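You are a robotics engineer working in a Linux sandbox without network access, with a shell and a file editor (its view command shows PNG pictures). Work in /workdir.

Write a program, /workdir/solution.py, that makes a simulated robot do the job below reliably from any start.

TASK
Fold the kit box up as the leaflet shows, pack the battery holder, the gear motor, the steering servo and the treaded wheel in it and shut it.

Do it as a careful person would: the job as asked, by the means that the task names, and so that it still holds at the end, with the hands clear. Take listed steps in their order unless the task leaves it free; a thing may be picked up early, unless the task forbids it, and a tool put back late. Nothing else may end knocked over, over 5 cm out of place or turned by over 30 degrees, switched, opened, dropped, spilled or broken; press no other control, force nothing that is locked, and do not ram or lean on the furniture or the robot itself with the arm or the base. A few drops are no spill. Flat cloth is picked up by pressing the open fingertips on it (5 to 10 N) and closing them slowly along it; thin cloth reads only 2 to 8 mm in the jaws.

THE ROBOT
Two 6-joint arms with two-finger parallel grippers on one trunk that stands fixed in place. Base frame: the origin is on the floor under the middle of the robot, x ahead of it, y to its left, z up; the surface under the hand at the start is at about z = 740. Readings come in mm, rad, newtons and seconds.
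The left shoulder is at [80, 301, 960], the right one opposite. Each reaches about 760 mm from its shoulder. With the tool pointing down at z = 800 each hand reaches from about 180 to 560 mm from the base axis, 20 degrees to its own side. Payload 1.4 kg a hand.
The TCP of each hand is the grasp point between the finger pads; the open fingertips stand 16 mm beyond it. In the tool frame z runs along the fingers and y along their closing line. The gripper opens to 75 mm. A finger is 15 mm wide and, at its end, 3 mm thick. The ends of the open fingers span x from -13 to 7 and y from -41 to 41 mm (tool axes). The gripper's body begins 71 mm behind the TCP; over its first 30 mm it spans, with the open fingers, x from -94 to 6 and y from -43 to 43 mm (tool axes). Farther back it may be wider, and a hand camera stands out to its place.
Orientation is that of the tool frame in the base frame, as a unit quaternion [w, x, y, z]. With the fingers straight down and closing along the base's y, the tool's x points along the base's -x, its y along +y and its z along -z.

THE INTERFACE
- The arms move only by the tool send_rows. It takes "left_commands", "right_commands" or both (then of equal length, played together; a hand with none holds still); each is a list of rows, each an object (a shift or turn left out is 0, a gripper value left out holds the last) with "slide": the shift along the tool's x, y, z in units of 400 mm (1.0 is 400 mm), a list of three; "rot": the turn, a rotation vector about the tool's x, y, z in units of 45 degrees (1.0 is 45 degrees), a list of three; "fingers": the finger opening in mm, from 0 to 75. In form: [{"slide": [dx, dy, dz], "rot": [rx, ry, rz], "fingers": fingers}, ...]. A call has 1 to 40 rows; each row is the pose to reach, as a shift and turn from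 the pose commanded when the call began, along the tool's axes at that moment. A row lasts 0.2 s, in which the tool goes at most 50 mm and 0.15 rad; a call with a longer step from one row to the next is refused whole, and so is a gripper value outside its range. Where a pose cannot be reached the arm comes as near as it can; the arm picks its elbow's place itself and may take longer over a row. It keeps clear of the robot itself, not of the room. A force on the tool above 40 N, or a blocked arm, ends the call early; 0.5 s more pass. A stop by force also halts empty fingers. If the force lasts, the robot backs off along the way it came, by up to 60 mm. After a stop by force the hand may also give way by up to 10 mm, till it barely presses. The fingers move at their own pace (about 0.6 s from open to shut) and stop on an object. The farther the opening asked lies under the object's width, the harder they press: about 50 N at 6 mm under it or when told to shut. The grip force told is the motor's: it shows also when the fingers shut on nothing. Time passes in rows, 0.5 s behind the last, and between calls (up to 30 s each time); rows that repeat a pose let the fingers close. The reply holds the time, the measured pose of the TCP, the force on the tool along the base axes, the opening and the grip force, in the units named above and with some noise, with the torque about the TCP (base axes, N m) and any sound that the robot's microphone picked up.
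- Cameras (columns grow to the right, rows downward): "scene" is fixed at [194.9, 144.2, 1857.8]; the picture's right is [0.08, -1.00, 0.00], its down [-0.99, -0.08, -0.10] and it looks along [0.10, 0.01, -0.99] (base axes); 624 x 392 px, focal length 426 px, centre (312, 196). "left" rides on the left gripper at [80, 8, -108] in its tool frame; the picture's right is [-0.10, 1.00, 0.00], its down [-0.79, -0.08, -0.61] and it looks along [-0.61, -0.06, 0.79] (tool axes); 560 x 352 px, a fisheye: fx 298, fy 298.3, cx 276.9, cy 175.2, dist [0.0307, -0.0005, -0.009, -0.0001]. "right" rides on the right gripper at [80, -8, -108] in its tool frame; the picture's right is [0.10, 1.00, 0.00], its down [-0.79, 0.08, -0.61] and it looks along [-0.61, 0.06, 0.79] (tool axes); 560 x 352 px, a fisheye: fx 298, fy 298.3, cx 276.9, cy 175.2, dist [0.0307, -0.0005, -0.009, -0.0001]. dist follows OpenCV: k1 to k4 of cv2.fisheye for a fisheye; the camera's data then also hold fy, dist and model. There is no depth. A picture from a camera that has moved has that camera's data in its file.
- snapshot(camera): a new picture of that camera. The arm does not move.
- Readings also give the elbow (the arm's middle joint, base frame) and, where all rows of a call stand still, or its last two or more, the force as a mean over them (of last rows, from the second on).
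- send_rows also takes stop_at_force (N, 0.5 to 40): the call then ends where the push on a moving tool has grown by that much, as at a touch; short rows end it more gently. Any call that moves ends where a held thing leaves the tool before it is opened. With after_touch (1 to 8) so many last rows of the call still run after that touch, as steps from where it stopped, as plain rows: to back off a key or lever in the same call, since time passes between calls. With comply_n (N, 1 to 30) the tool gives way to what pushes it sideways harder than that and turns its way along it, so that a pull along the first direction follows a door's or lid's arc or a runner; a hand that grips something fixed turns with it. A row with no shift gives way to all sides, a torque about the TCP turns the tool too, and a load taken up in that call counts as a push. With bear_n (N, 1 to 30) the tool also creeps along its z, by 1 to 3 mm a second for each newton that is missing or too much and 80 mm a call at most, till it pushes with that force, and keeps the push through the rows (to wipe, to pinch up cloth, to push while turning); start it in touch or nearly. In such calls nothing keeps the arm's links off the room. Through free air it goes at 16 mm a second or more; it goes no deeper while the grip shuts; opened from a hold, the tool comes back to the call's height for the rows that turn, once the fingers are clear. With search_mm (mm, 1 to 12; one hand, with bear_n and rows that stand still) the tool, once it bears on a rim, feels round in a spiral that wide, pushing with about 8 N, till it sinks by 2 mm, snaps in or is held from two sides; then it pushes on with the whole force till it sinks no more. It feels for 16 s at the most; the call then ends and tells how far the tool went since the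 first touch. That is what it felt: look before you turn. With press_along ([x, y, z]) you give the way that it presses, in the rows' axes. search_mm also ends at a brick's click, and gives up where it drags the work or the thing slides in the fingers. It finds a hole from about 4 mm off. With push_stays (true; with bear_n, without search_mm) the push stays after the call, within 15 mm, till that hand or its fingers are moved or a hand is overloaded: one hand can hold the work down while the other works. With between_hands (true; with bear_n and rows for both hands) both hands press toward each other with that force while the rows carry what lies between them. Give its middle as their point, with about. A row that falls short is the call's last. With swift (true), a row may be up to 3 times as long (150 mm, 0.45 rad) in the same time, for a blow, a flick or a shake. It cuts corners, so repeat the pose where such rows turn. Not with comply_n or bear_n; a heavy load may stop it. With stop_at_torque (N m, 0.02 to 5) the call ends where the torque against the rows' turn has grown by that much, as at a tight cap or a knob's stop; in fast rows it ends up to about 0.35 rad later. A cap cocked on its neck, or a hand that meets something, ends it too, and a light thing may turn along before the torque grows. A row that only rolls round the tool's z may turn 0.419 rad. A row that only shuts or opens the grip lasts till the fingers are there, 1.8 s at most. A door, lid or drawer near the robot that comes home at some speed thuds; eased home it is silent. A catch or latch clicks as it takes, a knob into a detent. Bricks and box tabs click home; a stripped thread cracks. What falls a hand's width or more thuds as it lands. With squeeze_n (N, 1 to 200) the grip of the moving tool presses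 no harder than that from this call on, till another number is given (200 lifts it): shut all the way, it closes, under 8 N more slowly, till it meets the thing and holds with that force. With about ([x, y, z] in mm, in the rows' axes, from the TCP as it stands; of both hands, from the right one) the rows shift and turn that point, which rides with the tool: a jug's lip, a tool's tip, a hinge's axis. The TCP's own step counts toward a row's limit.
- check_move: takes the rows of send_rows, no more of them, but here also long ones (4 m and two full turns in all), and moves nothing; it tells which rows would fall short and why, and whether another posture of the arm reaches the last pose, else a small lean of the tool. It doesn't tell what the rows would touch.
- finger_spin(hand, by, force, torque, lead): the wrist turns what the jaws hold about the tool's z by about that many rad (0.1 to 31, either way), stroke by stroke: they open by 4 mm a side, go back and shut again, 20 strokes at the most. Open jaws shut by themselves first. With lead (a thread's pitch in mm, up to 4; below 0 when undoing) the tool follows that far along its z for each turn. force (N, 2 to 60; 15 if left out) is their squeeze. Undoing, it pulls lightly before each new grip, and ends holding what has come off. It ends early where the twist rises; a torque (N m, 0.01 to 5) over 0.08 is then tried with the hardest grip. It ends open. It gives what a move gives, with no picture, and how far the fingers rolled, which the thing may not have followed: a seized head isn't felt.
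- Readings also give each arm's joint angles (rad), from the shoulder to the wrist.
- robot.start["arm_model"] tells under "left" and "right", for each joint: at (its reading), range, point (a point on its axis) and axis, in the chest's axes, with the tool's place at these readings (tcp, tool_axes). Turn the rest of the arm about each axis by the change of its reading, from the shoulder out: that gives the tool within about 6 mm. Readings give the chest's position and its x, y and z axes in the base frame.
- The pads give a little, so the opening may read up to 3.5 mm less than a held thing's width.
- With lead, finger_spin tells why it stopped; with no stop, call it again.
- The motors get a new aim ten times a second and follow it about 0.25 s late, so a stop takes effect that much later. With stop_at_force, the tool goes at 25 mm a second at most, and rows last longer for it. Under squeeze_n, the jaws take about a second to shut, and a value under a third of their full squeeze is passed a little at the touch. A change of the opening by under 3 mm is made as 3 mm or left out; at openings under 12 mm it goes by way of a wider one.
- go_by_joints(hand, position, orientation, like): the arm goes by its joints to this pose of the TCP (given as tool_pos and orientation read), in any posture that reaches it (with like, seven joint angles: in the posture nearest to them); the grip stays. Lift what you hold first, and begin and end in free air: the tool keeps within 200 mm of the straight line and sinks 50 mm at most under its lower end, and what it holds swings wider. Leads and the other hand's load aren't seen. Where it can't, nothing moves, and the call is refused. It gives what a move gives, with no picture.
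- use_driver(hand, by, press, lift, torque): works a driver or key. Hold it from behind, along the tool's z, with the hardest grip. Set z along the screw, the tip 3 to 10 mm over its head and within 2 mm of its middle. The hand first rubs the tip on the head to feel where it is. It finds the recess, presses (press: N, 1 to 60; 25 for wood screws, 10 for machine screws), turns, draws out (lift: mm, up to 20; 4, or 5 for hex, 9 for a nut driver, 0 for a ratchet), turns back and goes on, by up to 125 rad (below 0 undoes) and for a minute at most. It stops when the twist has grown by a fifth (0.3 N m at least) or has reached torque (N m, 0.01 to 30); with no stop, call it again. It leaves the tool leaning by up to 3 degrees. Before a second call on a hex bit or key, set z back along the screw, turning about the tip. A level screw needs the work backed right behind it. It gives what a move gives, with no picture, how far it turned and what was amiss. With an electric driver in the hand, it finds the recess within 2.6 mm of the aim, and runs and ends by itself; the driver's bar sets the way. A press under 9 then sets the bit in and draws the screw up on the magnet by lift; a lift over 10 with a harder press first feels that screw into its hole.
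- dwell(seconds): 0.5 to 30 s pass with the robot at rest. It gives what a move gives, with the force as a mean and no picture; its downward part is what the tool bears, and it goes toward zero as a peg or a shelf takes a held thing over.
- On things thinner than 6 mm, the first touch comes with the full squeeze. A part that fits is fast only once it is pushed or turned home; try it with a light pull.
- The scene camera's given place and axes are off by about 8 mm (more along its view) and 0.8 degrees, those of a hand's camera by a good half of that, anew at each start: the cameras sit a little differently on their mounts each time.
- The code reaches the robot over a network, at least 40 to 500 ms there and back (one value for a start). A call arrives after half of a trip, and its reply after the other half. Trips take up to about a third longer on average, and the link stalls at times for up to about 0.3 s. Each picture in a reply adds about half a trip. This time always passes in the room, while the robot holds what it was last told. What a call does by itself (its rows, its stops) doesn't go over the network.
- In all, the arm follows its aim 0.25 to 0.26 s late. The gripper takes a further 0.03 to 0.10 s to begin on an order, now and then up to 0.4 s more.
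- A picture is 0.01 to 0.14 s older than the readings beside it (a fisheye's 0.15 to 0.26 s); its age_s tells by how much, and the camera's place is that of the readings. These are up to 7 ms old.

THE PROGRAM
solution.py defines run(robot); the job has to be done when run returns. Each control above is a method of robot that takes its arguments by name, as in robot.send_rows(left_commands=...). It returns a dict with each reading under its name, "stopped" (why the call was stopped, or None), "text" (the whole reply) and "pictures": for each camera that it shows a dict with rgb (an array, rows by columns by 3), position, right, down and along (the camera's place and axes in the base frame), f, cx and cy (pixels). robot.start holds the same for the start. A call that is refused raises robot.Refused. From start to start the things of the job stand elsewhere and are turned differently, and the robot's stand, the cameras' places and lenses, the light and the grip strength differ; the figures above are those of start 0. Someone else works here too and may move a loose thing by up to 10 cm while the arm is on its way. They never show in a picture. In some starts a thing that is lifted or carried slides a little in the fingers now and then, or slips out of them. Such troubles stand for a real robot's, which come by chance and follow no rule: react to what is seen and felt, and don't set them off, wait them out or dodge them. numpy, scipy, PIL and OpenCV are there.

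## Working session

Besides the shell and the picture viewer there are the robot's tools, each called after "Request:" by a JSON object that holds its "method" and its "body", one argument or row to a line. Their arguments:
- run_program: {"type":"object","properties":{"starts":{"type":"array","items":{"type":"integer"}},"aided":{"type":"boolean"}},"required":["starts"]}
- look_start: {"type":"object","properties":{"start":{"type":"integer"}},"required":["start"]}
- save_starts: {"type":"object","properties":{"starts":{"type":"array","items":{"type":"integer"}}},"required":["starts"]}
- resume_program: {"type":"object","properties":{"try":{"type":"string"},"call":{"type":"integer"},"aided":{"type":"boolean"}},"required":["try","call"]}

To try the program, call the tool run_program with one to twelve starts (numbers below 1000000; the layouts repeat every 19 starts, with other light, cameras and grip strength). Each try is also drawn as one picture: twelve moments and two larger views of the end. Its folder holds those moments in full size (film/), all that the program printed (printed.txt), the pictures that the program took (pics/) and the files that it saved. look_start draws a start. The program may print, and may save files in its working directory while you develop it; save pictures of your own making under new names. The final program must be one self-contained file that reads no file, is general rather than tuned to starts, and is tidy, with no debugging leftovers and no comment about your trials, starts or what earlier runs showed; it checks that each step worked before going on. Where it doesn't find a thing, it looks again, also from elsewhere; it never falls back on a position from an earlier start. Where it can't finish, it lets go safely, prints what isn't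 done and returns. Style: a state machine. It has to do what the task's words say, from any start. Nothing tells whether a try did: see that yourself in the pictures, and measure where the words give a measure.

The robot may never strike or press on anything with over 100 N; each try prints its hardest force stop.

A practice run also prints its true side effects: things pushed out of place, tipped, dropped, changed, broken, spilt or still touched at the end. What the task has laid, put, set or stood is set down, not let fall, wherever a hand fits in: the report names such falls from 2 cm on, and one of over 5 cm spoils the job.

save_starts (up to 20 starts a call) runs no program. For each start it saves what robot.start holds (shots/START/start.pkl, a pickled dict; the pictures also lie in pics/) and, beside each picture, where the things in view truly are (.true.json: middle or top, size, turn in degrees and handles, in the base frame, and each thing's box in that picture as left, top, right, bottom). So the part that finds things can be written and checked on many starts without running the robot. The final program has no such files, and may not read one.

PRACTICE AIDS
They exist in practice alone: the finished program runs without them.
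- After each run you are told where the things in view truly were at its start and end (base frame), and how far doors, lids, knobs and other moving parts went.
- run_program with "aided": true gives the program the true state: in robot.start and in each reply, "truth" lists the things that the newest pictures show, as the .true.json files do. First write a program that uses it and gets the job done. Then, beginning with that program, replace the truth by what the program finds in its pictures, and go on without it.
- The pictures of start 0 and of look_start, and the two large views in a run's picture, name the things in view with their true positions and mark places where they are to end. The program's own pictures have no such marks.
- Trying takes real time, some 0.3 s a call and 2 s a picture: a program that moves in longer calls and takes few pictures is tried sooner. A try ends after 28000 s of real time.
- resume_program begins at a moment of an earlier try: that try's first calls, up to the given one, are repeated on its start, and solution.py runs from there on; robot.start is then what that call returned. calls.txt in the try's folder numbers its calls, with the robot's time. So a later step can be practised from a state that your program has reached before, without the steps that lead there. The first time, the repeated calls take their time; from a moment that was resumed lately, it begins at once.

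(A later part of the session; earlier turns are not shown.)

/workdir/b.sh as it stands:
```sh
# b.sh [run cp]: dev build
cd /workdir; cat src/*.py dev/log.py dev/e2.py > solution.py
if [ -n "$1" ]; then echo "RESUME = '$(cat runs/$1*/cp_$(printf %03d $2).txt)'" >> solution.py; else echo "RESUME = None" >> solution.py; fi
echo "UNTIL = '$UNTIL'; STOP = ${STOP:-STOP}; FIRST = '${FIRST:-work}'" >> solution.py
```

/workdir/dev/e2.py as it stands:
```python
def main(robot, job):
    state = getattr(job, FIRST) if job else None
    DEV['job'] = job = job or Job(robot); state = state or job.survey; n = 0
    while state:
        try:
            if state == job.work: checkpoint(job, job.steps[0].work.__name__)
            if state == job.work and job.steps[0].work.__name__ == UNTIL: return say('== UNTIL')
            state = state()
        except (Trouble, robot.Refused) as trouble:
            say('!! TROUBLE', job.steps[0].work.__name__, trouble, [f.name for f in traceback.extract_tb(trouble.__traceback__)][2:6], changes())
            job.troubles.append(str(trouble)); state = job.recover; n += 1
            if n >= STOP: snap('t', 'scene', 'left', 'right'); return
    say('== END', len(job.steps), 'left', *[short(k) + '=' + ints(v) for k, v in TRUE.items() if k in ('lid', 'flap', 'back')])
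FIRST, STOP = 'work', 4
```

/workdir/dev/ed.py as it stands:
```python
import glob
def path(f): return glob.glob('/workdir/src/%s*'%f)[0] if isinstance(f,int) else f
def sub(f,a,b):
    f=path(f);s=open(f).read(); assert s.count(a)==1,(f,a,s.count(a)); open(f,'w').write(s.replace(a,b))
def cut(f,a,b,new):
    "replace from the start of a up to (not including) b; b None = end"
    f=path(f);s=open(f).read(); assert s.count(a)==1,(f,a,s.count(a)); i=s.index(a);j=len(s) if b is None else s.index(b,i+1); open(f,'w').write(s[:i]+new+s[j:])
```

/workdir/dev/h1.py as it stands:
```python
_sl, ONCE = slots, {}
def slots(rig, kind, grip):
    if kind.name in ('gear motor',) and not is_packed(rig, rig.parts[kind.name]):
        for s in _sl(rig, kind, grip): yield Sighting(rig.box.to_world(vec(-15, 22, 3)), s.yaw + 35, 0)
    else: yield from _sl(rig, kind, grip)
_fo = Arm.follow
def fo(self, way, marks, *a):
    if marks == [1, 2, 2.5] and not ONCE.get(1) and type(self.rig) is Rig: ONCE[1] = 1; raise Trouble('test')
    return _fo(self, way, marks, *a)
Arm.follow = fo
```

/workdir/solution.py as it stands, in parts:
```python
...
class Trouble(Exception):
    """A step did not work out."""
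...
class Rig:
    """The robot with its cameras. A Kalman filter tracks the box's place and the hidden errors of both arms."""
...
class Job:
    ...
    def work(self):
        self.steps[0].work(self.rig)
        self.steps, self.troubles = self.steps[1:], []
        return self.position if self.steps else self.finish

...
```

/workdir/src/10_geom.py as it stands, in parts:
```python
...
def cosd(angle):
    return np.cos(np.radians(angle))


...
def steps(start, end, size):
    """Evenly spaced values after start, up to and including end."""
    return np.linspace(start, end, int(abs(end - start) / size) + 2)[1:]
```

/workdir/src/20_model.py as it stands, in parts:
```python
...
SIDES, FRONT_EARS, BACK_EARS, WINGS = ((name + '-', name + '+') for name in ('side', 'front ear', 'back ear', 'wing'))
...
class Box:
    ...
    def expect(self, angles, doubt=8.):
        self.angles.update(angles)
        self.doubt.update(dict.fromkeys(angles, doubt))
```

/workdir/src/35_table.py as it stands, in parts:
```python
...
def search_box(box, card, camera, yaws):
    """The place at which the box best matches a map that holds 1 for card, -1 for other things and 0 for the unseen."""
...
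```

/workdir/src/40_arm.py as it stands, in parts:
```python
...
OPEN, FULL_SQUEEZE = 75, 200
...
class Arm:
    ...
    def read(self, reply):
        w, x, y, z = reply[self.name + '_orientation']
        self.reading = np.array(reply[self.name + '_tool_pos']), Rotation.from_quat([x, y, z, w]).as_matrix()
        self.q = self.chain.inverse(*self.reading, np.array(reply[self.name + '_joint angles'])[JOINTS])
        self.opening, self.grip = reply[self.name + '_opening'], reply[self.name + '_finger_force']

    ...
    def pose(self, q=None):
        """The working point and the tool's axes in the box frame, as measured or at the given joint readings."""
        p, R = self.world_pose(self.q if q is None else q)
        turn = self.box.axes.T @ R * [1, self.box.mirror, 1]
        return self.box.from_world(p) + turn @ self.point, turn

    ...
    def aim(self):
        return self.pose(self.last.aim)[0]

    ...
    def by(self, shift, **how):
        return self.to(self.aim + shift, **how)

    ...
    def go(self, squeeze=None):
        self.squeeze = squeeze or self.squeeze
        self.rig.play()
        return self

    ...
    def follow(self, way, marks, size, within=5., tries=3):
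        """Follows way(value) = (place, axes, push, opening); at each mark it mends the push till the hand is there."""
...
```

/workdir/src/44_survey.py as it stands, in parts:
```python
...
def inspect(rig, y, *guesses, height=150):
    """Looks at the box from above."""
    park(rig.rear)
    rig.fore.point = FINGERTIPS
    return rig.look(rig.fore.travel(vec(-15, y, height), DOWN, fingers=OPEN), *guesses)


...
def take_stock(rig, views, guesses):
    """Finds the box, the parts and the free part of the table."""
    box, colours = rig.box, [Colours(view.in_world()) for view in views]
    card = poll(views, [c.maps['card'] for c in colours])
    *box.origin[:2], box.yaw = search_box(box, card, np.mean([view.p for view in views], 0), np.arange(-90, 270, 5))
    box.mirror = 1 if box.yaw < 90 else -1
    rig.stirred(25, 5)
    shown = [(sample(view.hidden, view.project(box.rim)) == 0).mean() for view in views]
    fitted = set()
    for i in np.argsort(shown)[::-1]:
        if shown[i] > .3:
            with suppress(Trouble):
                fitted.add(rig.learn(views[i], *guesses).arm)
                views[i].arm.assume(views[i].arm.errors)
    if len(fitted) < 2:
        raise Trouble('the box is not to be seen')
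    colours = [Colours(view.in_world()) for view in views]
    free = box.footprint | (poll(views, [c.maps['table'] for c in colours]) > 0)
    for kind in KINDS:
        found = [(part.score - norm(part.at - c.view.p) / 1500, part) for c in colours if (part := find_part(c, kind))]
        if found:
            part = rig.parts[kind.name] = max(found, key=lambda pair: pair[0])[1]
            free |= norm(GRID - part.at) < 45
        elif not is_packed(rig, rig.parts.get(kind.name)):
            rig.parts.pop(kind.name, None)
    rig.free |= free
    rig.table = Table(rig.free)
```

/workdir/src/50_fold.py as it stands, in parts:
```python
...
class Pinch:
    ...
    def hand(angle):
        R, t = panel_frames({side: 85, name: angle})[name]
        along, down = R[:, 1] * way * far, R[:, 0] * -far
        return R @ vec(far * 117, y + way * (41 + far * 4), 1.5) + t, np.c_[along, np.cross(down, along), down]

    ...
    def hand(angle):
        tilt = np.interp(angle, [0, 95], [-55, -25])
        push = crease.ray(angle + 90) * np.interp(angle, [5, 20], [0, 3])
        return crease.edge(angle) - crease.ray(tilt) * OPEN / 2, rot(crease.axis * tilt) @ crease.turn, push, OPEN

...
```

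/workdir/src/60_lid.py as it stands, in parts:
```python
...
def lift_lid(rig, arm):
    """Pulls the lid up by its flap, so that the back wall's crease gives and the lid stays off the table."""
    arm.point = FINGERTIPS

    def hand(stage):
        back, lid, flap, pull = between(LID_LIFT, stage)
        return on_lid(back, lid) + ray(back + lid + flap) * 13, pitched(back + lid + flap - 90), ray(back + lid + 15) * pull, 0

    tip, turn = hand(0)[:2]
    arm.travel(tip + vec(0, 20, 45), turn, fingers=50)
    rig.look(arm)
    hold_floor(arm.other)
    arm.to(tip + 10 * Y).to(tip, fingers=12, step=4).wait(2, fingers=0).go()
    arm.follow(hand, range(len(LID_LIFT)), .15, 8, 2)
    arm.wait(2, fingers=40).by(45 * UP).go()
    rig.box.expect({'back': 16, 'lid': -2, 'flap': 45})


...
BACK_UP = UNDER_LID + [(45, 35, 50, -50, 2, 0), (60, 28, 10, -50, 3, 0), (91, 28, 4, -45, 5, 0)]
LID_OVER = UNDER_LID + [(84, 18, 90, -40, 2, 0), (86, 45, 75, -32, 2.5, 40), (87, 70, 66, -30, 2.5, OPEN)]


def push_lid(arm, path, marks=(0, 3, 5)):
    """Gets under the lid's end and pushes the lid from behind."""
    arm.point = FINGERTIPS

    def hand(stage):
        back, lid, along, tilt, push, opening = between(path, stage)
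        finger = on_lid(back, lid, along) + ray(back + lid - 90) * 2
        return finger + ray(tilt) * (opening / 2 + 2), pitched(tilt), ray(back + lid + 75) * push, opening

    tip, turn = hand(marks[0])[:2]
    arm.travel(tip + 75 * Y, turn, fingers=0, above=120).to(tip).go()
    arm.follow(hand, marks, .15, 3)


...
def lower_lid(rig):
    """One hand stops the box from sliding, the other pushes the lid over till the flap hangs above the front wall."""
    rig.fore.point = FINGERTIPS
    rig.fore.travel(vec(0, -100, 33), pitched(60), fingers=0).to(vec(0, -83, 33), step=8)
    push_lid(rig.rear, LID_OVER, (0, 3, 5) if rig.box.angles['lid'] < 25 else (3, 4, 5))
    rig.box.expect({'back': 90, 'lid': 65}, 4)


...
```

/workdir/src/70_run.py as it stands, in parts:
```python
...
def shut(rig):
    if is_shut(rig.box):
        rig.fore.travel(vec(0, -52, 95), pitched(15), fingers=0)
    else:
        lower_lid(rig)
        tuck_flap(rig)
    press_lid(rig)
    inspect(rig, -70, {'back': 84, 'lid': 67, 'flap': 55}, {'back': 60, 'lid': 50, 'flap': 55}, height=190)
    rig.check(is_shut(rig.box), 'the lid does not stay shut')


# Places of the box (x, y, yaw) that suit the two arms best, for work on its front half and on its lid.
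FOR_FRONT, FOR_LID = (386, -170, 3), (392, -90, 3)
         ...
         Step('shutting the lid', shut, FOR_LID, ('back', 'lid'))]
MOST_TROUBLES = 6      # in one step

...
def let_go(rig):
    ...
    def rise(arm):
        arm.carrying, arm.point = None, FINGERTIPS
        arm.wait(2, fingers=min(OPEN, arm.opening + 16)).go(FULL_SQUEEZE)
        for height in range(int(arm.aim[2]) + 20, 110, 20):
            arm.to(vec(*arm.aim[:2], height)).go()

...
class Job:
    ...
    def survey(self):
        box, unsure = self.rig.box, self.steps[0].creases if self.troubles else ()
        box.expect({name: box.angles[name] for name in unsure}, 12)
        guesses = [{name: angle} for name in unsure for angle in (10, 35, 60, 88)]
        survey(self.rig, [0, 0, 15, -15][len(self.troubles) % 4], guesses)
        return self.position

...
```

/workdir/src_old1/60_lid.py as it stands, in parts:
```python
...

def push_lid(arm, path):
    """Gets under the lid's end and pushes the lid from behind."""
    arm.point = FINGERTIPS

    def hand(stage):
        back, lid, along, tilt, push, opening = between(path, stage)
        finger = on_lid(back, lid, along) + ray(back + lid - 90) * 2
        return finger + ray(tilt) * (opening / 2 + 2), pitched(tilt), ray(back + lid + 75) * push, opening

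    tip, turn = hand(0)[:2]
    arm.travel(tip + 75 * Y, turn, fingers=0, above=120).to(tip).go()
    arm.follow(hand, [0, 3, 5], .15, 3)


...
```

```bash
cd /workdir; sed -n 438,480p src/40_arm.py; grep -n "def expect" -A12 src/20_model.py
```

```text
    def best_fit(self, view, place, guesses):
        """A guess has to fit clearly better than what is expected."""
        fits = [(self.fit(view, place, reach, guess), 12 * bool(guess)) for reach, guess in product((8, 32), ({}, *guesses))]
        return min(fits, key=lambda pair: pair[0].cost + pair[1])[0]

    def search(self, view, guesses):
        """The best fit, also if the box has been moved or has slid; the filter then is the less sure of its place."""
        box, sure = self.box, self.spread
        fit, spread = self.best_fit(view, box.place, guesses), sure
        card = view.vote(view.card) * (self.table.maps[0] > 0)
        slides = sorted(product(range(-32, 33, 16), range(-32, 33, 16), [0]), key=norm)[1:]
        for place in [search_box(box, card, view.p, box.yaw + np.arange(-45, 46, 5)), *box.place + slides]:
            self.spread = sure.copy()
            self.stirred(norm((place - box.place)[:2]), abs(place[2] - box.yaw) + 3)
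            moved = self.best_fit(view, place, guesses)
            if moved.cost < fit.cost - 25 and moved.agreeing > fit.agreeing:
                fit, spread = moved, self.spread
            if fit.share > .7:
                break
        self.spread = spread
        return fit

    def learn(self, view, *guesses):
        """Measures the box in a view. Guesses are other crease angles that it may have."""
        box, arm, fit = self.box, view.arm, self.search(view, guesses)
        self.seen = view, fit
        if fit.share < .5 or fit.agreeing < 25:
            raise Trouble('the box does not look as it should')
        box.angles, box.doubt, prior = fit.angles, fit.doubt, self.prior(view)
        gain = self.spread @ self.sensitivity(view).T @ np.linalg.inv(prior)
        change, self.spread = gain @ fit.move, self.spread - gain @ (prior - fit.spread) @ gain.T
        box.origin, box.yaw = box.origin + change[:3], box.yaw + change[3]
        for each, errors in zip(self.arms, change[4:].reshape(2, 9)):
            each.assume(each.errors + errors)
        (p, R), seen = arm.world_pose(view.q), box.axes @ fit.R @ view.mount[1].T
        arm.shift, arm.twist = arm.shift + box.to_world(fit.p) - seen @ view.mount[0] - p, seen @ R.T
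        return view

    def look(self, arm, *guesses):
        return self.learn(HandView(arm), *guesses)


120:    def expect(self, angles, doubt=8.):
121-        self.angles.update(angles)
122-        self.doubt.update(dict.fromkeys(angles, doubt))
123-
124-
```

```bash
cd /workdir; python3 - <<'E'
exec(open('dev/ed.py').read())
sub(44,'''    *box.origin[:2], box.yaw = search_box(box, card, np.mean([view.p for view in views], 0), np.arange(-90, 270, 5))
''','''    yaws = np.arange(-90, 270, 5) if box.angles['side-'] < 20 else box.yaw + np.arange(-30, 31, 5)
    *box.origin[:2], box.yaw = search_box(box, card, np.mean([view.p for view in views], 0), yaws)
''')
sub(60,'''(87, 70, 66, -30, 2.5, OPEN)]
''','''(87, 70, 66, -30, 2.5, OPEN)]
# A lid that has been bent before would give way sooner than the back wall, so the wall is pushed first.
BENT_LID_OVER = [(35, 45, 8, -50, 0, 0), (60, 45, 2, -50, 3, 0), (75, 45, -3, -50, 3, 0), (90, 45, -6, -50, 4, 0),
                 (88, 48, 66, -50, 3, OPEN), LID_OVER[-1]]
''')
sub(60,"def push_lid(arm, path, marks=(0, 3, 5)):","def push_lid(arm, path):")
sub(60,"hand(marks[0])[:2]","hand(0)[:2]")
sub(60,"arm.follow(hand, marks, .15, 3)","arm.follow(hand, (0, 3, 5), .15, 3)")
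sub(60,'''    push_lid(rig.rear, LID_OVER, (0, 3, 5) if rig.box.angles['lid'] < 25 else (3, 4, 5))
    rig.box.expect({'back': 90, 'lid': 65}, 4)''','''    push_lid(rig.rear, LID_OVER if rig.box.angles['lid'] < 20 else BENT_LID_OVER)
    rig.box.expect({'back': 90, 'lid': 65, 'flap': 50}, 4)''')
cut(70,"# Places of the box (x, y, yaw)","MOST_TROUBLES",'''def any_of(*names):
    return [{name: angle} for name in names for angle in (10, 35, 60, 88)]


def stages(names, *angles):
    return [dict(zip(names, stage)) for stage in angles]


# Places of the box (x, y, yaw) that suit the two arms best, for work on its front half and on its lid.
FOR_FRONT, FOR_LID = (386, -170, 3), (392, -90, 3)
FRONT_STAGES = stages(('front', 'top', 'inner'), (5, 0, 20), (34, 0, 22), (36, 25, 17), (36, 48, 17), (50, 50, 55), (89, 75, 100))
LID_STAGES = stages(('back', 'lid', 'flap'), (0, 0, 60), (16, 0, 50), (41, 0, 50), (48, 22, 50), (48, 45, 45), (84, 67, 55),
                    (88, 94, 85))
# The guesses of a step are the crease angles that it may leave behind when it is broken off.
Step = namedtuple('Step', 'title work station guesses')
STEPS = [Step('folding the sides up', fold_sides, FOR_FRONT, any_of(*SIDES)),
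         Step('folding the front ears in', fold_front_ears, FOR_FRONT, any_of(*FRONT_EARS)),
         Step('rolling the front wall over the ears', fold_front, FOR_FRONT, FRONT_STAGES),
         Step('folding the back ears in', fold_back_ears, FOR_FRONT, any_of(*BACK_EARS)),
         Step('creasing the wings and the flap', fold_wings, FOR_LID, any_of(*WINGS, 'flap')),
         Step('folding the back wall up', fold_back, FOR_LID, LID_STAGES[:4]),
         Step('packing the parts', pack, None, []),
         Step('shutting the lid', shut, FOR_LID, LID_STAGES[2:])]
''')
cut(70,"        box, unsure = self.rig.box","        survey(self.rig,",'''        box, guesses = self.rig.box, self.steps[0].guesses if self.troubles else []
        box.expect({name: box.angles[name] for guess in guesses for name in guess}, 12)
''')
sub(70,"inspect(rig, -70, {'back': 84, 'lid': 67, 'flap': 55}, {'back': 60, 'lid': 50, 'flap': 55}, height=190)","inspect(rig, -70, *LID_STAGES[-3:-1], height=190)")
sub(70,'''        for height in range(int(arm.aim[2]) + 20, 110, 20):
''','''        if (along := arm.pose()[1][:, 2])[2] > -cosd(43):
            with suppress(NoWay):
                arm.by(-70 * along, step=15)
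            arm.go()
        for height in range(int(arm.aim[2]) + 20, 110, 20):
''')
E
sed -n 70,100p dev/log.py | cut -c1-260; grep -n "def aim" -A3 src/40_arm.py
```

```text
    p = _fp(c, kind, near, within, base)
    if within == 160 and not p:
        v = c.view; pickle.dump(({k: x for k, x in v.__dict__.items() if k != 'arm'}, KINDS.index(kind), near, base), open('miss%03d.pk' % DEV['n'], 'wb'))
    return p
_pin = Arm.pin
def dpin(a, pose):
    q = a.q; _pin(a, pose); c = a.sent.command
    say('#%d pin' % DEV['n'], a.name[0], 'e' + ints(a.tip - a.pose(a.sent.aim)[0]), 'cmd-q', ints(np.degrees(c - q) * 10), '>', ints(np.degrees(c - a.q) * 10), 'cmd-aim', ints(np.degrees(c - a.sent.aim) * 10), 'elbow', ints(np.degrees([a.q[2], DEV['reply'][a.n
Rig.play, Rig.learn, Arm.pin = dplay, dlook, dpin
class Pk(pickle.Pickler):
    def persistent_id(s, o):
        if isinstance(o, Proxy): return 'robot'
        if (isinstance(o, type) or type(o) is type(say)) and globals().get(o.__name__) is o and o is not Rotation: return o.__name__
class Upk(pickle.Unpickler):
    def persistent_load(s, i): return DEV['robot'] if i == 'robot' else globals()[i]
def checkpoint(obj, tag):
    if isinstance(obj, Rehearsal): return
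    obj = DEV.get('job', obj)
    f = io.BytesIO(); Pk(f).dump((obj, DEV['n'], dict(SHOWN), dict(TRUE))); open('cp_%03d.txt' % DEV['n'], 'w').write(base64.b64encode(zlib.compress(f.getvalue())).decode()); say('== CP', DEV['n'], tag, 'sag', *[ints(np.degrees(a.sag) * 10) for a in obj.rig.ar
def run(robot):
    DEV['robot'] = robot = Proxy(robot); obj = None
    if RESUME:
        obj, DEV['n'], s, t = Upk(io.BytesIO(zlib.decompress(base64.b64decode(RESUME)))).load(); SHOWN.update(s); TRUE.update({**t, **TRUE})
    else: changes()
    try: main(robot, obj)
    except Exception: say('\n'.join(l for l in traceback.format_exc().split('\n') if '^^' not in l and 'File' not in l)[-500:])
def snap(tag, *cams):
    if 'DRY' in globals(): return
    for c in cams or ('scene',):
        r = DEV['robot'].snapshot(camera=c); im = r['pictures'][c]['rgb'][..., ::-1]
        cv2.imwrite('s%s_%s.png' % (tag, c[0]), im if c == 'scene' else im[::-1, ::-1])
125:    def aim(self):
126-        return self.pose(self.last.aim)[0]
127-
128-    def solve(self, tip, turn, near=None):
```

```bash
cd /workdir; sed -i 's/state = state or job.survey; n = 0/state = state or job.survey; n = 0; job.steps = STEPS[-len(job.steps):]/' dev/e2.py; STOP=3 sh b.sh 106_start64 381; cat dev/h1.py >> solution.py
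cat > q.sh <<'E'
# q.sh pattern [start]: compact log of the last run from pattern on
d=$(ls -d runs/[0-9]* | tail -1); [ -n "$2" ] && d=$(ls -d runs/*_start$2 | tail -1)
sed -n "/$1/,\$p" $d/out.txt | grep -v "^#.*park\|^#.*rise\|^#.*lambda" | sed -E 's/ (be.|fe.|top) [0-9~()-]*//g; s/ (holder|motor|servo|wheel)=[0-9,-]*//g' | awk '/take_stock/{l=$0;next}{if(l)print l;l="";print}' | cut -c1-150
E
```

```text
(no output)
```

Request:
{"method": "resume_program", "body": {
  "try": "106_start64",
  "call": 381,
  "aided": true
}}

```text
start 64: the program ran to its end; ended at 1148 s after 67 calls; force stops 0; side effects: none; picture: runs/108_start64/film.png
truly, at the start (base frame, mm): kit box middle [386.0, -74.0, 741.0], turned 17.0 degrees; battery holder middle [578.0, -62.0, 749.0], turned -168.0 degrees; kit box inside top [386.0, -72.0, 743.0], turned 17.0 degrees; gear motor middle [306.0, 424.0, 749.0], turned 121.0 degrees; steering servo middle [638.0, 294.0, 749.0], turned -3.0 degrees; treaded wheel middle [590.0, -221.0, 749.0], turned 167.0 degrees; kit box right lid wing middle [423.0, 156.0, 741.0], turned to 0.0 degrees (shut 90.0, open 0.0); kit box lid flap middle [300.0, 216.0, 741.0], turned to 0.0 degrees (shut 90.0, open 0.0); kit box lid middle [328.0, 124.0, 741.0], turned to 0.0 degrees (shut 90.0, open 0.0); kit box right back ear middle [462.0, 59.0, 741.0], turned to 0.0 degrees (shut 90.0, open 0.0); kit box left side middle [280.0, -105.0, 741.0], turned to 0.0 degrees (shut 90.0, open 0.0); kit box left back ear middle [251.0, -4.0, 741.0], turned to 0.0 degrees (shut 90.0, open 0.0); kit box back wall middle [356.0, 28.0, 741.0], turned to -0.0 degrees (shut 90.0, open 0.0); kit box left lid wing middle [230.0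, 98.0, 741.0], turned to 0.0 degrees (shut 90.0, open 0.0); kit box left front ear middle [311.0, -208.0, 741.0], turned to -0.0 degrees (shut 90.0, open 0.0); kit box front wall middle [417.0, -175.0, 741.0], turned to -0.0 degrees (shut 90.0, open 0.0)
truly, at the end (base frame, mm): kit box middle [391.0, -122.0, 741.0], turned 2.0 degrees; kit box inside top [391.0, -121.0, 743.0], turned 2.0 degrees; steering servo middle [348.0, -80.0, 752.0], turned 3.0 degrees; treaded wheel middle [352.0, -154.0, 752.0], turned 166.0 degrees; kit box wall top middle [394.0, -201.0, 790.0], turned to 79.7 degrees (shut 90.0, open 0.0); kit box front wall middle [394.0, -204.0, 766.0], turned to 89.5 degrees (shut 90.0, open 0.0); kit box inner wall middle [394.0, -197.0, 767.0], turned to 99.4 degrees (shut 90.0, open 0.0); kit box lid flap middle [394.0, -193.0, 763.0], turned to 84.8 degrees (shut 90.0, open 0.0); kit box left side middle [304.0, -126.0, 766.0], turned to 89.7 degrees (shut 90.0, open 0.0); kit box left lid wing middle [313.0, -121.0, 768.0], turned to 101.8 degrees (shut 90.0, open 0.0); kit box lid middle [391.0, -115.0, 786.0], turned to 94.9 degrees (shut 90.0, open 0.0); kit box left back ear middle [329.0, -46.0, 766.0], turned to 89.9 degrees (shut 90.0, open 0.0); kit box right side middle [478.0, -119.0, 766.0], turned to 89.7 degrees (shut 90.0, open 0.0); kit box back wall middle [388.0, -40.0, 766.0], turned to 87.6 degrees (shut 90.0, open 0.0)
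truly, parts that move: kit box right lid wing turns from 90 (shut) to 0 (open) degrees: 0 at the start, 0 to 102.2 on the way, 101.7 at the end; kit box lid flap turns from 90 (shut) to 0 (open) degrees: 0 at the start, 0 to 102.2 on the way, 84.8 at the end; kit box lid turns from 90 (shut) to 0 (open) degrees: 0 at the start, -0.4 to 94.9 on the way, 94.9 at the end; kit box right back ear turns from 90 (shut) to 0 (open) degrees: 0 at the start, 0 to 93.1 on the way, 89.9 at the end; kit box left side turns from 90 (shut) to 0 (open) degrees: 0 at the start, 0 to 89.7 on the way, 89.7 at the end; kit box left back ear turns from 90 (shut) to 0 (open) degrees: 0 at the start, 0 to 93.1 on the way, 89.9 at the end; kit box back wall turns from 90 (shut) to 0 (open) degrees: -0 at the start, -0 to 90.6 on the way, 87.6 at the end; kit box left lid wing turns from 90 (shut) to 0 (open) degrees: 0 at the start, 0 to 102.3 on the way, 101.8 at the end
The box is folded, packed and shut.
```

```bash
cd /workdir; sh q.sh "TROUBLE shut test" | head -50
```

```text
!! TROUBLE shut test ['shut', 'tuck_flap', 'fo'] 
*397 r rise 5,-62,94 e0,0,-2 r0,0,-0 F-1,1,-1 o52 flap=73 lid=76
*398 r rise 6,-114,140 e1,1,-0 r0,0,0 F1,-1,0 o52 back=68 box=392,-117,741,3,0 flap=45 lid=44
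*400 l rise 4,97,22 e1,-3,11 r-2,0,-1 F1,-2,-4 o64 back=66 box=392,-119,741,3,0
*401 l rise 5,158,56 e-1,1,-2 r0,0,0 F-2,0,2 o64 back=49 lid=42
L421 l take_stock 194/0.99/-134 d1,0,1 r-1,-1,-0 boxerr4,-8,0
== CP 421 shut sag 0,0,0,0,1,1 0,0,-3,2,1,0
#422 l push_lid 0,125,35 e2,-2,1 r0,0,0 F0,0,-0 o0/46 
#422 r push_lid 0,-83,33 e-2,0,-5 r0,1,0 F-1,2,2 o0/43 
*423 l follow 0,89,45 e-2,-5,6 r-1,0,-1 F2,-3,-4 o0/45 back=86 box=392,-123,741,3,0
#424 l follow 0,89,45 e-1,-5,5 r-1,0,-0 F2,-3,-5 o0/45 
#425 l follow 0,89,45 e-1,-4,5 r-1,0,-0 F2,-2,-5 o0/45 
*426 l follow 0,58,57 e2,18,-13 r4,0,1 F2,-4,-3 o75 back=91 lid=75
*427 l follow 0,58,57 e1,8,-7 r2,0,0 F2,-4,-0 o75 lid=71
*428 l follow 0,58,57 e0,-1,-2 r0,0,-0 F2,-3,-1 o75 lid=68
#429 r tuck_flap 0,-98,154 e1,0,-2 r0,0,-0 F-1,0,1 o36 
L430 r tuck_flap 182/1.00/-126 d3,0,0 r0,0,0 boxerr1,-3,-0 flap 50~4(45)
#431 r tuck_flap 0,-87,123 e2,0,1 r0,0,0 F0,0,-0 o36 
*432 r tuck_flap 0,-72,98 e1,-2,1 r0,0,-0 F-1,2,-2 o36 back=86 flap=53 lid=74
#433 l tuck_flap 0,97,29 e1,0,2 r0,0,0 F2,-2,-1 o48 
#434 l tuck_flap 0,97,22 e-1,0,-1 r1,0,0 F1,-5,-15 o47 
*435 r follow 0,-62,95 e1,2,1 r0,0,-0 F0,3,-1 o36/1 flap=83 lid=72
L436 r tuck_flap 116/0.98/-26 d6,-1,-1 r0,0,0 boxerr-3,-3,-1 flap 85~4(83) lid 69~2(72)
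*437 r follow 0,-51,89 e0,0,-0 r1,0,-0 F-2,3,-0 o36 flap=102
*438 r follow 0,-55,75 e-1,2,3 r1,0,-0 F1,2,-2 o36/1 be+=89 be-=89 lid=76
*439 r follow 0,-57,61 e-1,3,3 r1,0,-0 F0,2,-1 o36/1 flap=100 lid=82
*440 r tuck_flap -1,-50,57 e0,-2,-3 r0,0,0 F2,2,-0 o36/2 flap=92 lid=88
*441 r tuck_flap 0,-61,93 e0,0,-1 r0,0,-0 F1,-1,2 o36 flap=90
*442 r press_lid 0,-52,48 e-1,-3,-5 r-1,0,0 F0,0,-7 o0/41 back=88 flap=85 lid=95
#443 l press_lid 4,112,92 e0,-1,-2 r0,0,0 F-1,2,1 o48 
#444 r press_lid 0,-52,128 e0,-1,-1 r0,0,0 F0,0,1 o0/41 
#446 r inspect -15,-70,190 e0,-1,-1 r0,0,-0 F1,0,2 o75 
L447 r inspect 248/0.98/-158 d-2,1,0 r0,0,0 boxerr0,-5,0
== END 0 left back=88 flap=85 lid=95
```

```bash
cd /workdir; cat > dev/h2.py <<'E'
import random
_pl, LEFT = Rig.play, {}
LEN = dict(fold_sides=45, fold_front_ears=24, fold_front=36, fold_back_ears=20, fold_wings=50, fold_back=14, pack=36, shut=16)
def pl(rig):
    had = any(a.rows for a in rig.arms); _pl(rig)
    names = [f.name for f in traceback.extract_stack()]
    if had and 'work' in names:
        n = DEV['job'].steps[0].work.__name__
        if not LEFT: random.seed(int(rig.box.origin[0] * 1000))
        LEFT[n] = LEFT.get(n, random.randint(2, LEN[n])) - 1
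        if LEFT[n] == 0: raise Trouble('test')
Rig.play = pl
_c = caller
def caller():
    f = sys._getframe(2)
    while f.f_code.co_name in ('go', 'play', '__init__', 'look', 'dlook', 'dplay', 'settle', 'arrive', 'pl'): f = f.f_back
    return f.f_code.co_name
E
STOP=13 sh b.sh; cat dev/h2.py >> solution.py
```

```text
(no output)
```

Request:
{"method": "run_program", "body": {
  "starts": [58,79,84,87,90],
  "aided": true
}}

```text
start 58: the program ran to its end; ended at 1634 s after 612 calls; force stops 0; side effects: none; picture: runs/109_start58/film.png
truly, at the start (base frame, mm): kit box middle [306.0, -58.0, 741.0], turned 33.0 degrees; battery holder middle [518.0, -86.0, 749.0], turned -89.0 degrees; kit box inside top [305.0, -56.0, 743.0], turned 33.0 degrees; gear motor middle [324.0, 287.0, 749.0], turned 41.0 degrees; steering servo middle [413.0, 170.0, 749.0], turned 109.0 degrees; treaded wheel middle [225.0, -349.0, 749.0], turned 178.0 degrees; kit box front wall middle [364.0, -146.0, 741.0], turned to -0.0 degrees (shut 90.0, open 0.0); kit box wall top middle [379.0, -169.0, 741.0], turned to -0.0 degrees (shut 90.0, open 0.0); kit box left side middle [214.0, -119.0, 741.0], turned to 0.0 degrees (shut 90.0, open 0.0); kit box left front ear middle [273.0, -208.0, 741.0], turned to -0.0 degrees (shut 90.0, open 0.0); kit box inner wall middle [394.0, -191.0, 741.0], turned to -0.0 degrees (shut 90.0, open 0.0); kit box right side middle [398.0, 3.0, 741.0], turned to 0.0 degrees (shut 90.0, open 0.0); kit box right front ear middle [457.0, -87.0, 741.0], turned to -0.0 degrees (shut 90.0, open 0.0); kit box back wall middle [248.0, 30.0, 741.0], turned to -0.0 degrees (shut 90.0, open 0.0); kit box left back ear middle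 [156.0, -31.0, 741.0], turned to 0.0 degrees (shut 90.0, open 0.0); kit box lid middle [192.0, 114.0, 741.0], turned to -0.0 degrees (shut 90.0, open 0.0)
truly, at the end (base frame, mm): kit box middle [368.0, -178.0, 742.0], turned 3.0 degrees; battery holder middle [491.0, -398.0, 749.0], turned -13.0 degrees; kit box inside top [368.0, -176.0, 743.0], turned 3.0 degrees; gear motor middle [508.0, 403.0, 749.0], turned 12.0 degrees; steering servo middle [353.0, 381.0, 749.0], turned -163.0 degrees; treaded wheel middle [259.0, -402.0, 749.0], turned 166.0 degrees; kit box wall top middle [372.0, -256.0, 790.0], turned to 79.3 degrees (shut 90.0, open 0.0); kit box front wall middle [372.0, -259.0, 766.0], turned to 89.5 degrees (shut 90.0, open 0.0); kit box inner wall middle [372.0, -252.0, 767.0], turned to 99.7 degrees (shut 90.0, open 0.0); kit box left side middle [281.0, -182.0, 766.0], turned to 88.6 degrees (shut 90.0, open 0.0); kit box right front ear middle [429.0, -253.0, 765.0], turned to 89.6 degrees (shut 90.0, open 0.0); kit box left back ear middle [304.0, -104.0, 766.0], turned to 93.0 degrees (shut 90.0, open 0.0); kit box lid flap middle [354.0, 124.0, 742.0], turned to 1.1 degrees (shut 90.0, open 0.0); kit box right side middle [454.0, -173.0, 766.0], turned to 90.4 degrees (shut 90.0, open 0.0); kit box back wall middle [363.0, -72.0, 742.0], turned to -0.4 degrees (shut 90.0, open 0.0); kit box left lid wing middle [258.0, 27.0, 742.0], turned to 0.1 degrees (shut 90.0, open 0.0)
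truly, parts that move: kit box front wall turns from 90 (shut) to 0 (open) degrees: -0 at the start, -0.1 to 90.8 on the way, 89.5 at the end; kit box wall top turns from 90 (shut) to 0 (open) degrees: -0 at the start, -0 to 99.1 on the way, 79.3 at the end; kit box left side turns from 90 (shut) to 0 (open) degrees: 0 at the start, 0 to 158.5 on the way, 88.6 at the end; kit box left front ear turns from 90 (shut) to 0 (open) degrees: -0 at the start, -70.1 to 166.4 on the way, 89.9 at the end; kit box inner wall turns from 90 (shut) to 0 (open) degrees: -0 at the start, -0 to 112.2 on the way, 99.7 at the end; kit box right side turns from 90 (shut) to 0 (open) degrees: 0 at the start, 0 to 155.8 on the way, 90.4 at the end; kit box right front ear turns from 90 (shut) to 0 (open) degrees: -0 at the start, -62.1 to 161.4 on the way, 89.6 at the end; kit box back wall turns from 90 (shut) to 0 (open) degrees: -0 at the start, -3.8 to 3.3 on the way, -0.4 at the end
Not done: folding the back ears in, creasing the wings and the flap, folding the back wall up, packing the parts, shutting the lid. Last trouble: the fingers have missed the back ear-.

start 79: the program ran to its end; ended at 1728 s after 753 calls; force stops 1, the hardest at 53 N; side effects: kit box lid is still touched; picture: runs/109_start79/film.png
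truly, at the start (base frame, mm): kit box middle [357.0, -132.0, 741.0], turned -9.0 degrees; battery holder middle [438.0, -417.0, 749.0], turned 53.0 degrees; kit box inside top [357.0, -130.0, 743.0], turned -9.0 degrees; gear motor middle [441.0, 262.0, 749.0], turned -70.0 degrees; steering servo middle [284.0, 199.0, 749.0], turned -140.0 degrees; treaded wheel middle [612.0, -343.0, 749.0], turned 178.0 degrees; kit box left lid wing middle [291.0, 91.0, 741.0], turned to 0.0 degrees (shut 90.0, open 0.0); kit box left back ear middle [265.0, -11.0, 741.0], turned to 0.0 degrees (shut 90.0, open 0.0); kit box front wall middle [340.0, -236.0, 741.0], turned to -0.0 degrees (shut 90.0, open 0.0); kit box wall top middle [336.0, -263.0, 741.0], turned to -0.0 degrees (shut 90.0, open 0.0); kit box lid middle [390.0, 72.0, 741.0], turned to 0.0 degrees (shut 90.0, open 0.0); kit box inner wall middle [332.0, -290.0, 741.0], turned to 0.0 degrees (shut 90.0, open 0.0); kit box back wall middle [374.0, -27.0, 741.0], turned to -0.0 degrees (shut 90.0, open 0.0); kit box left front ear middle [231.0, -220.0, 741.0], turned to -0.0 degrees (shut 90.0, open 0.0); kit box right front ear middle [449.0, -255.0, 741.0], turned to -0.0 degrees (shut 90.0, open 0.0); kit box left side middle [248.0, -114.0, 741.0], turned to 0.0 degrees (shut 90.0, open 0.0)
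truly, at the end (base frame, mm): kit box middle [368.0, -168.0, 742.0], turned 2.0 degrees; battery holder middle [438.0, -417.0, 749.0], turned 53.0 degrees; kit box inside top [368.0, -166.0, 743.0], turned 2.0 degrees; gear motor middle [508.0, 328.0, 749.0], turned 2.0 degrees; treaded wheel middle [612.0, -343.0, 749.0], turned 178.0 degrees; kit box lid flap middle [358.0, 134.0, 742.0], turned to 1.2 degrees (shut 90.0, open 0.0); kit box left back ear middle [306.0, -93.0, 767.0], turned to 92.7 degrees (shut 90.0, open 0.0); kit box lid middle [361.0, 38.0, 741.0], turned to 0.5 degrees (shut 90.0, open 0.0); kit box back wall middle [365.0, -62.0, 742.0], turned to -0.7 degrees (shut 90.0, open 0.0); kit box left lid wing middle [261.0, 38.0, 742.0], turned to 0.1 degrees (shut 90.0, open 0.0); kit box left side middle [281.0, -171.0, 766.0], turned to 88.6 degrees (shut 90.0, open 0.0); kit box right lid wing middle [461.0, 45.0, 742.0], turned to 0.1 degrees (shut 90.0, open 0.0); kit box right back ear middle [462.0, -61.0, 766.0], turned to -21.6 degrees (shut 90.0, open 0.0); kit box right side middle [455.0, -165.0, 766.0], turned to 88.8 degrees (shut 90.0, open 0.0); kit box inner wall middle [371.0, -243.0, 767.0], turned to 100.0 degrees (shut 90.0, open 0.0); kit box wall top middle [371.0, -247.0, 790.0], turned to 79.0 degrees (shut 90.0, open 0.0)
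truly, parts that move: kit box left lid wing turns from 90 (shut) to 0 (open) degrees: 0 at the start, 0 to 0.1 on the way, 0.1 at the end; kit box left back ear turns from 90 (shut) to 0 (open) degrees: 0 at the start, -49.7 to 163.9 on the way, 92.7 at the end; kit box front wall turns from 90 (shut) to 0 (open) degrees: -0 at the start, -3 to 91.5 on the way, 89.5 at the end; kit box wall top turns from 90 (shut) to 0 (open) degrees: -0 at the start, -18.9 to 97 on the way, 79 at the end; kit box lid turns from 90 (shut) to 0 (open) degrees: 0 at the start, 0 to 2.7 on the way, 0.5 at the end; kit box inner wall turns from 90 (shut) to 0 (open) degrees: 0 at the start, 0 to 113.2 on the way, 100 at the end; kit box back wall turns from 90 (shut) to 0 (open) degrees: -0 at the start, -4.1 to 2.8 on the way, -0.7 at the end; kit box left front ear turns from 90 (shut) to 0 (open) degrees: -0 at the start, -49.3 to 165.7 on the way, 89.9 at the end

start 84: the program ran to its end; ended at 1851 s after 700 calls; force stops 0; side effects: none; picture: runs/109_start84/film.png
truly, at the start (base frame, mm): kit box middle [416.0, -180.0, 741.0], turned -10.0 degrees; battery holder middle [605.0, -352.0, 749.0], turned -123.0 degrees; kit box inside top [416.0, -178.0, 743.0], turned -10.0 degrees; gear motor middle [567.0, 303.0, 749.0], turned 147.0 degrees; steering servo middle [572.0, 213.0, 749.0], turned 2.0 degrees; treaded wheel middle [482.0, -431.0, 749.0], turned 70.0 degrees; kit box inner wall middle [389.0, -338.0, 741.0], turned to 0.0 degrees (shut 90.0, open 0.0); kit box left front ear middle [289.0, -268.0, 741.0], turned to -0.0 degrees (shut 90.0, open 0.0); kit box wall top middle [394.0, -311.0, 741.0], turned to -0.0 degrees (shut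 90.0, open 0.0); kit box front wall middle [398.0, -284.0, 741.0], turned to -0.0 degrees (shut 90.0, open 0.0); kit box lid flap middle [466.0, 118.0, 741.0], turned to 0.0 degrees (shut 90.0, open 0.0); kit box right front ear middle [507.0, -304.0, 741.0], turned to -0.0 degrees (shut 90.0, open 0.0); kit box left side middle [307.0, -162.0, 741.0], turned to 0.0 degrees (shut 90.0, open 0.0)
truly, at the end (base frame, mm): kit box middle [403.0, -160.0, 741.0], turned 7.0 degrees; battery holder middle [438.0, -195.0, 752.0], turned -173.0 degrees; kit box inside top [403.0, -159.0, 743.0], turned 7.0 degrees; gear motor middle [367.0, -117.0, 752.0], turned -173.0 degrees; steering servo middle [569.0, 208.0, 749.0], turned 12.0 degrees; treaded wheel middle [482.0, -431.0, 749.0], turned 70.0 degrees; kit box right lid wing middle [461.0, 14.0, 838.0], turned to 101.9 degrees (shut 90.0, open 0.0); kit box lid flap middle [376.0, 73.0, 892.0], turned to 46.9 degrees (shut 90.0, open 0.0); kit box lid middle [383.0, 15.0, 823.0], turned to 0.1 degrees (shut 90.0, open 0.0); kit box wall top middle [412.0, -238.0, 790.0], turned to 79.8 degrees (shut 90.0, open 0.0); kit box left side middle [317.0, -171.0, 766.0], turned to 88.7 degrees (shut 90.0, open 0.0); kit box front wall middle [413.0, -242.0, 766.0], turned to 89.5 degrees (shut 90.0, open 0.0); kit box right back ear middle [454.0, -76.0, 766.0], turned to 91.3 degrees (shut 90.0, open 0.0); kit box back wall middle [392.0, -61.0, 757.0], turned to 40.5 degrees (shut 90.0, open 0.0); kit box left lid wing middle [306.0, -4.0, 838.0], turned to 102.3 degrees (shut 90.0, open 0.0); kit box left back ear middle [334.0, -90.0, 766.0], turned to 90.9 degrees (shut 90.0, open 0.0)
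truly, parts that move: kit box inner wall turns from 90 (shut) to 0 (open) degrees: 0 at the start, -0.2 to 117 on the way, 99.2 at the end; kit box left front ear turns from 90 (shut) to 0 (open) degrees: -0 at the start, -47.4 to 166.6 on the way, 89.8 at the end; kit box wall top turns from 90 (shut) to 0 (open) degrees: -0 at the start, -0 to 98 on the way, 79.8 at the end; kit box front wall turns from 90 (shut) to 0 (open) degrees: -0 at the start, -0.1 to 90.9 on the way, 89.5 at the end; kit box lid flap turns from 90 (shut) to 0 (open) degrees: 0 at the start, 0 to 113.2 on the way, 46.9 at the end; kit box right front ear turns from 90 (shut) to 0 (open) degrees: -0 at the start, -49.8 to 160.9 on the way, 89.6 at the end; kit box left side turns from 90 (shut) to 0 (open) degrees: 0 at the start, 0 to 154.1 on the way, 88.7 at the end; kit box left back ear turns from 90 (shut) to 0 (open) degrees: 0 at the start, -47.8 to 163.9 on the way, 90.9 at the end

start 87: the program ran to its end; ended at 1542 s after 583 calls; force stops 0; side effects: none; picture: runs/109_start87/film.png
truly, at the start (base frame, mm): kit box middle [316.0, -47.0, 741.0], turned -5.0 degrees; battery holder middle [518.0, -151.0, 749.0], turned 113.0 degrees; kit box inside top [316.0, -45.0, 743.0], turned -5.0 degrees; gear motor middle [518.0, 145.0, 749.0], turned 96.0 degrees; steering servo middle [361.0, 411.0, 749.0], turned -29.0 degrees; treaded wheel middle [278.0, -344.0, 749.0], turned -60.0 degrees; kit box lid middle [332.0, 159.0, 741.0], turned to 0.0 degrees (shut 90.0, open 0.0); kit box wall top middle [305.0, -179.0, 741.0], turned to -0.0 degrees (shut 90.0, open 0.0); kit box inner wall middle [303.0, -206.0, 741.0], turned to 0.0 degrees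 (shut 90.0, open 0.0); kit box front wall middle [308.0, -152.0, 741.0], turned to -0.0 degrees (shut 90.0, open 0.0); kit box right lid wing middle [432.0, 154.0, 741.0], turned to 0.0 degrees (shut 90.0, open 0.0); kit box right front ear middle [418.0, -163.0, 741.0], turned to -0.0 degrees (shut 90.0, open 0.0); kit box lid flap middle [340.0, 255.0, 741.0], turned to 0.0 degrees (shut 90.0, open 0.0); kit box back wall middle [324.0, 59.0, 741.0], turned to -0.0 degrees (shut 90.0, open 0.0); kit box left lid wing middle [232.0, 170.0, 741.0], turned to 0.0 degrees (shut 90.0, open 0.0); kit box right back ear middle [434.0, 49.0, 741.0], turned to 0.0 degrees (shut 90.0, open 0.0)
truly, at the end (base frame, mm): kit box middle [394.0, -190.0, 742.0], turned -1.0 degrees; battery holder middle [517.0, -405.0, 749.0], turned 168.0 degrees; kit box inside top [394.0, -188.0, 743.0], turned -1.0 degrees; gear motor middle [505.0, 397.0, 749.0], turned -167.0 degrees; steering servo middle [361.0, 411.0, 749.0], turned -29.0 degrees; treaded wheel middle [278.0, -407.0, 749.0], turned -70.0 degrees; kit box wall top middle [392.0, -269.0, 790.0], turned to 79.9 degrees (shut 90.0, open 0.0); kit box left side middle [307.0, -188.0, 766.0], turned to 88.6 degrees (shut 90.0, open 0.0); kit box front wall middle [392.0, -272.0, 766.0], turned to 89.5 degrees (shut 90.0, open 0.0); kit box inner wall middle [392.0, -265.0, 767.0], turned to 99.1 degrees (shut 90.0, open 0.0); kit box right front ear middle [449.0, -270.0, 765.0], turned to 89.6 degrees (shut 90.0, open 0.0); kit box left back ear middle [336.0, -112.0, 766.0], turned to 93.2 degrees (shut 90.0, open 0.0); kit box right side middle [481.0, -192.0, 766.0], turned to 90.3 degrees (shut 90.0, open 0.0); kit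 box lid flap middle [402.0, 112.0, 742.0], turned to 1.3 degrees (shut 90.0, open 0.0); kit box back wall middle [397.0, -84.0, 742.0], turned to -0.1 degrees (shut 90.0, open 0.0); kit box left lid wing middle [299.0, 22.0, 742.0], turned to 0.1 degrees (shut 90.0, open 0.0)
truly, parts that move: kit box lid turns from 90 (shut) to 0 (open) degrees: 0 at the start, 0 to 2.2 on the way, 0.1 at the end; kit box wall top turns from 90 (shut) to 0 (open) degrees: -0 at the start, -0 to 98.1 on the way, 79.9 at the end; kit box inner wall turns from 90 (shut) to 0 (open) degrees: 0 at the start, -0.7 to 112.3 on the way, 99.1 at the end; kit box front wall turns from 90 (shut) to 0 (open) degrees: -0 at the start, -0.1 to 90.9 on the way, 89.5 at the end; kit box right lid wing turns from 90 (shut) to 0 (open) degrees: 0 at the start, 0 to 0.1 on the way, 0.1 at the end; kit box right front ear turns from 90 (shut) to 0 (open) degrees: -0 at the start, -62.9 to 163.3 on the way, 89.6 at the end; kit box lid flap turns from 90 (shut) to 0 (open) degrees: 0 at the start, 0 to 1.4 on the way, 1.3 at the end; kit box back wall turns from 90 (shut) to 0 (open) degrees: -0 at the start, -4.5 to 0.1 on the way, -0.1 at the end
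Not done: folding the back ears in, creasing the wings and the flap, folding the back wall up, packing the parts, shutting the lid. Last trouble: the fingers have missed the back ear-.

start 90: the program ran to its end; ended at 1606 s after 633 calls; force stops 0; side effects: none; picture: runs/109_start90/film.png
truly, at the start (base frame, mm): kit box middle [403.0, -221.0, 741.0], turned -10.0 degrees; battery holder middle [546.0, -496.0, 749.0], turned -58.0 degrees; kit box inside top [403.0, -219.0, 743.0], turned -10.0 degrees; gear motor middle [461.0, 276.0, 749.0], turned 38.0 degrees; steering servo middle [556.0, 225.0, 749.0], turned -118.0 degrees; treaded wheel middle [383.0, -488.0, 749.0], turned 47.0 degrees; kit box left side middle [294.0, -202.0, 741.0], turned to 0.0 degrees (shut 90.0, open 0.0); kit box left front ear middle [276.0, -308.0, 741.0], turned to -0.0 degrees (shut 90.0, open 0.0); kit box front wall middle [385.0, -325.0, 741.0], turned to -0.0 degrees (shut 90.0, open 0.0); kit box wall top middle [380.0, -352.0, 741.0], turned to -0.0 degrees (shut 90.0, open 0.0); kit box inner wall middle [376.0, -379.0, 741.0], turned to 0.0 degrees (shut 90.0, open 0.0); kit box left back ear middle [312.0, -99.0, 741.0], turned to 0.0 degrees (shut 90.0, open 0.0); kit box back wall middle [421.0, -117.0, 741.0], turned to -0.0 degrees (shut 90.0, open 0.0); kit box right side middle [512.0, -240.0, 741.0], turned to 0.0 degrees (shut 90.0, open 0.0); kit box right front ear middle [494.0, -346.0, 741.0], turned to -0.0 degrees (shut 90.0, open 0.0); kit box right back ear middle [530.0, -136.0, 741.0], turned to 0.0 degrees (shut 90.0, open 0.0)
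truly, at the end (base frame, mm): kit box middle [400.0, -173.0, 742.0], turned 6.0 degrees; battery holder middle [546.0, -496.0, 749.0], turned -58.0 degrees; kit box inside top [400.0, -171.0, 743.0], turned 6.0 degrees; gear motor middle [524.0, 336.0, 749.0], turned 3.0 degrees; steering servo middle [531.0, 261.0, 749.0], turned 180.0 degrees; treaded wheel middle [383.0, -488.0, 749.0], turned 47.0 degrees; kit box wall top middle [409.0, -251.0, 790.0], turned to 79.9 degrees (shut 90.0, open 0.0); kit box left side middle [314.0, -182.0, 766.0], turned to 88.6 degrees (shut 90.0, open 0.0); kit box front wall middle [409.0, -254.0, 766.0], turned to 89.5 degrees (shut 90.0, open 0.0); kit box inner wall middle [408.0, -247.0, 767.0], turned to 99.2 degrees (shut 90.0, open 0.0); kit box left back ear middle [332.0, -104.0, 766.0], turned to 93.9 degrees (shut 90.0, open 0.0); kit box right front ear middle [466.0, -245.0, 766.0], turned to 89.9 degrees (shut 90.0, open 0.0); kit box lid flap middle [368.0, 127.0, 742.0], turned to 1.4 degrees (shut 90.0, open 0.0); kit box right side middle [487.0, -164.0, 766.0], turned to 88.6 degrees (shut 90.0, open 0.0); kit box right back ear middle [452.0, -90.0, 766.0], turned to 91.8 degrees (shut 90.0, open 0.0); kit box back wall middle [389.0, -68.0, 742.0], turned to -0.2 degrees (shut 90.0, open 0.0)
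truly, parts that move: kit box left side turns from 90 (shut) to 0 (open) degrees: 0 at the start, 0 to 155.9 on the way, 88.6 at the end; kit box left front ear turns from 90 (shut) to 0 (open) degrees: -0 at the start, -60.2 to 166.2 on the way, 89.9 at the end; kit box front wall turns from 90 (shut) to 0 (open) degrees: -0 at the start, -0.1 to 90.8 on the way, 89.5 at the end; kit box wall top turns from 90 (shut) to 0 (open) degrees: -0 at the start, -0 to 97.8 on the way, 79.9 at the end; kit box inner wall turns from 90 (shut) to 0 (open) degrees: 0 at the start, -0.1 to 113.1 on the way, 99.2 at the end; kit box left back ear turns from 90 (shut) to 0 (open) degrees: 0 at the start, -60.1 to 165.3 on the way, 93.9 at the end; kit box back wall turns from 90 (shut) to 0 (open) degrees: -0 at the start, -4.9 to 0.2 on the way, -0.2 at the end; kit box right side turns from 90 (shut) to 0 (open) degrees: 0 at the start, 0 to 131.8 on the way, 88.6 at the end
Not done: folding the back ears in, creasing the wings and the flap, folding the back wall up, packing the parts, shutting the lid. Last trouble: the fingers have missed the back ear-.
```

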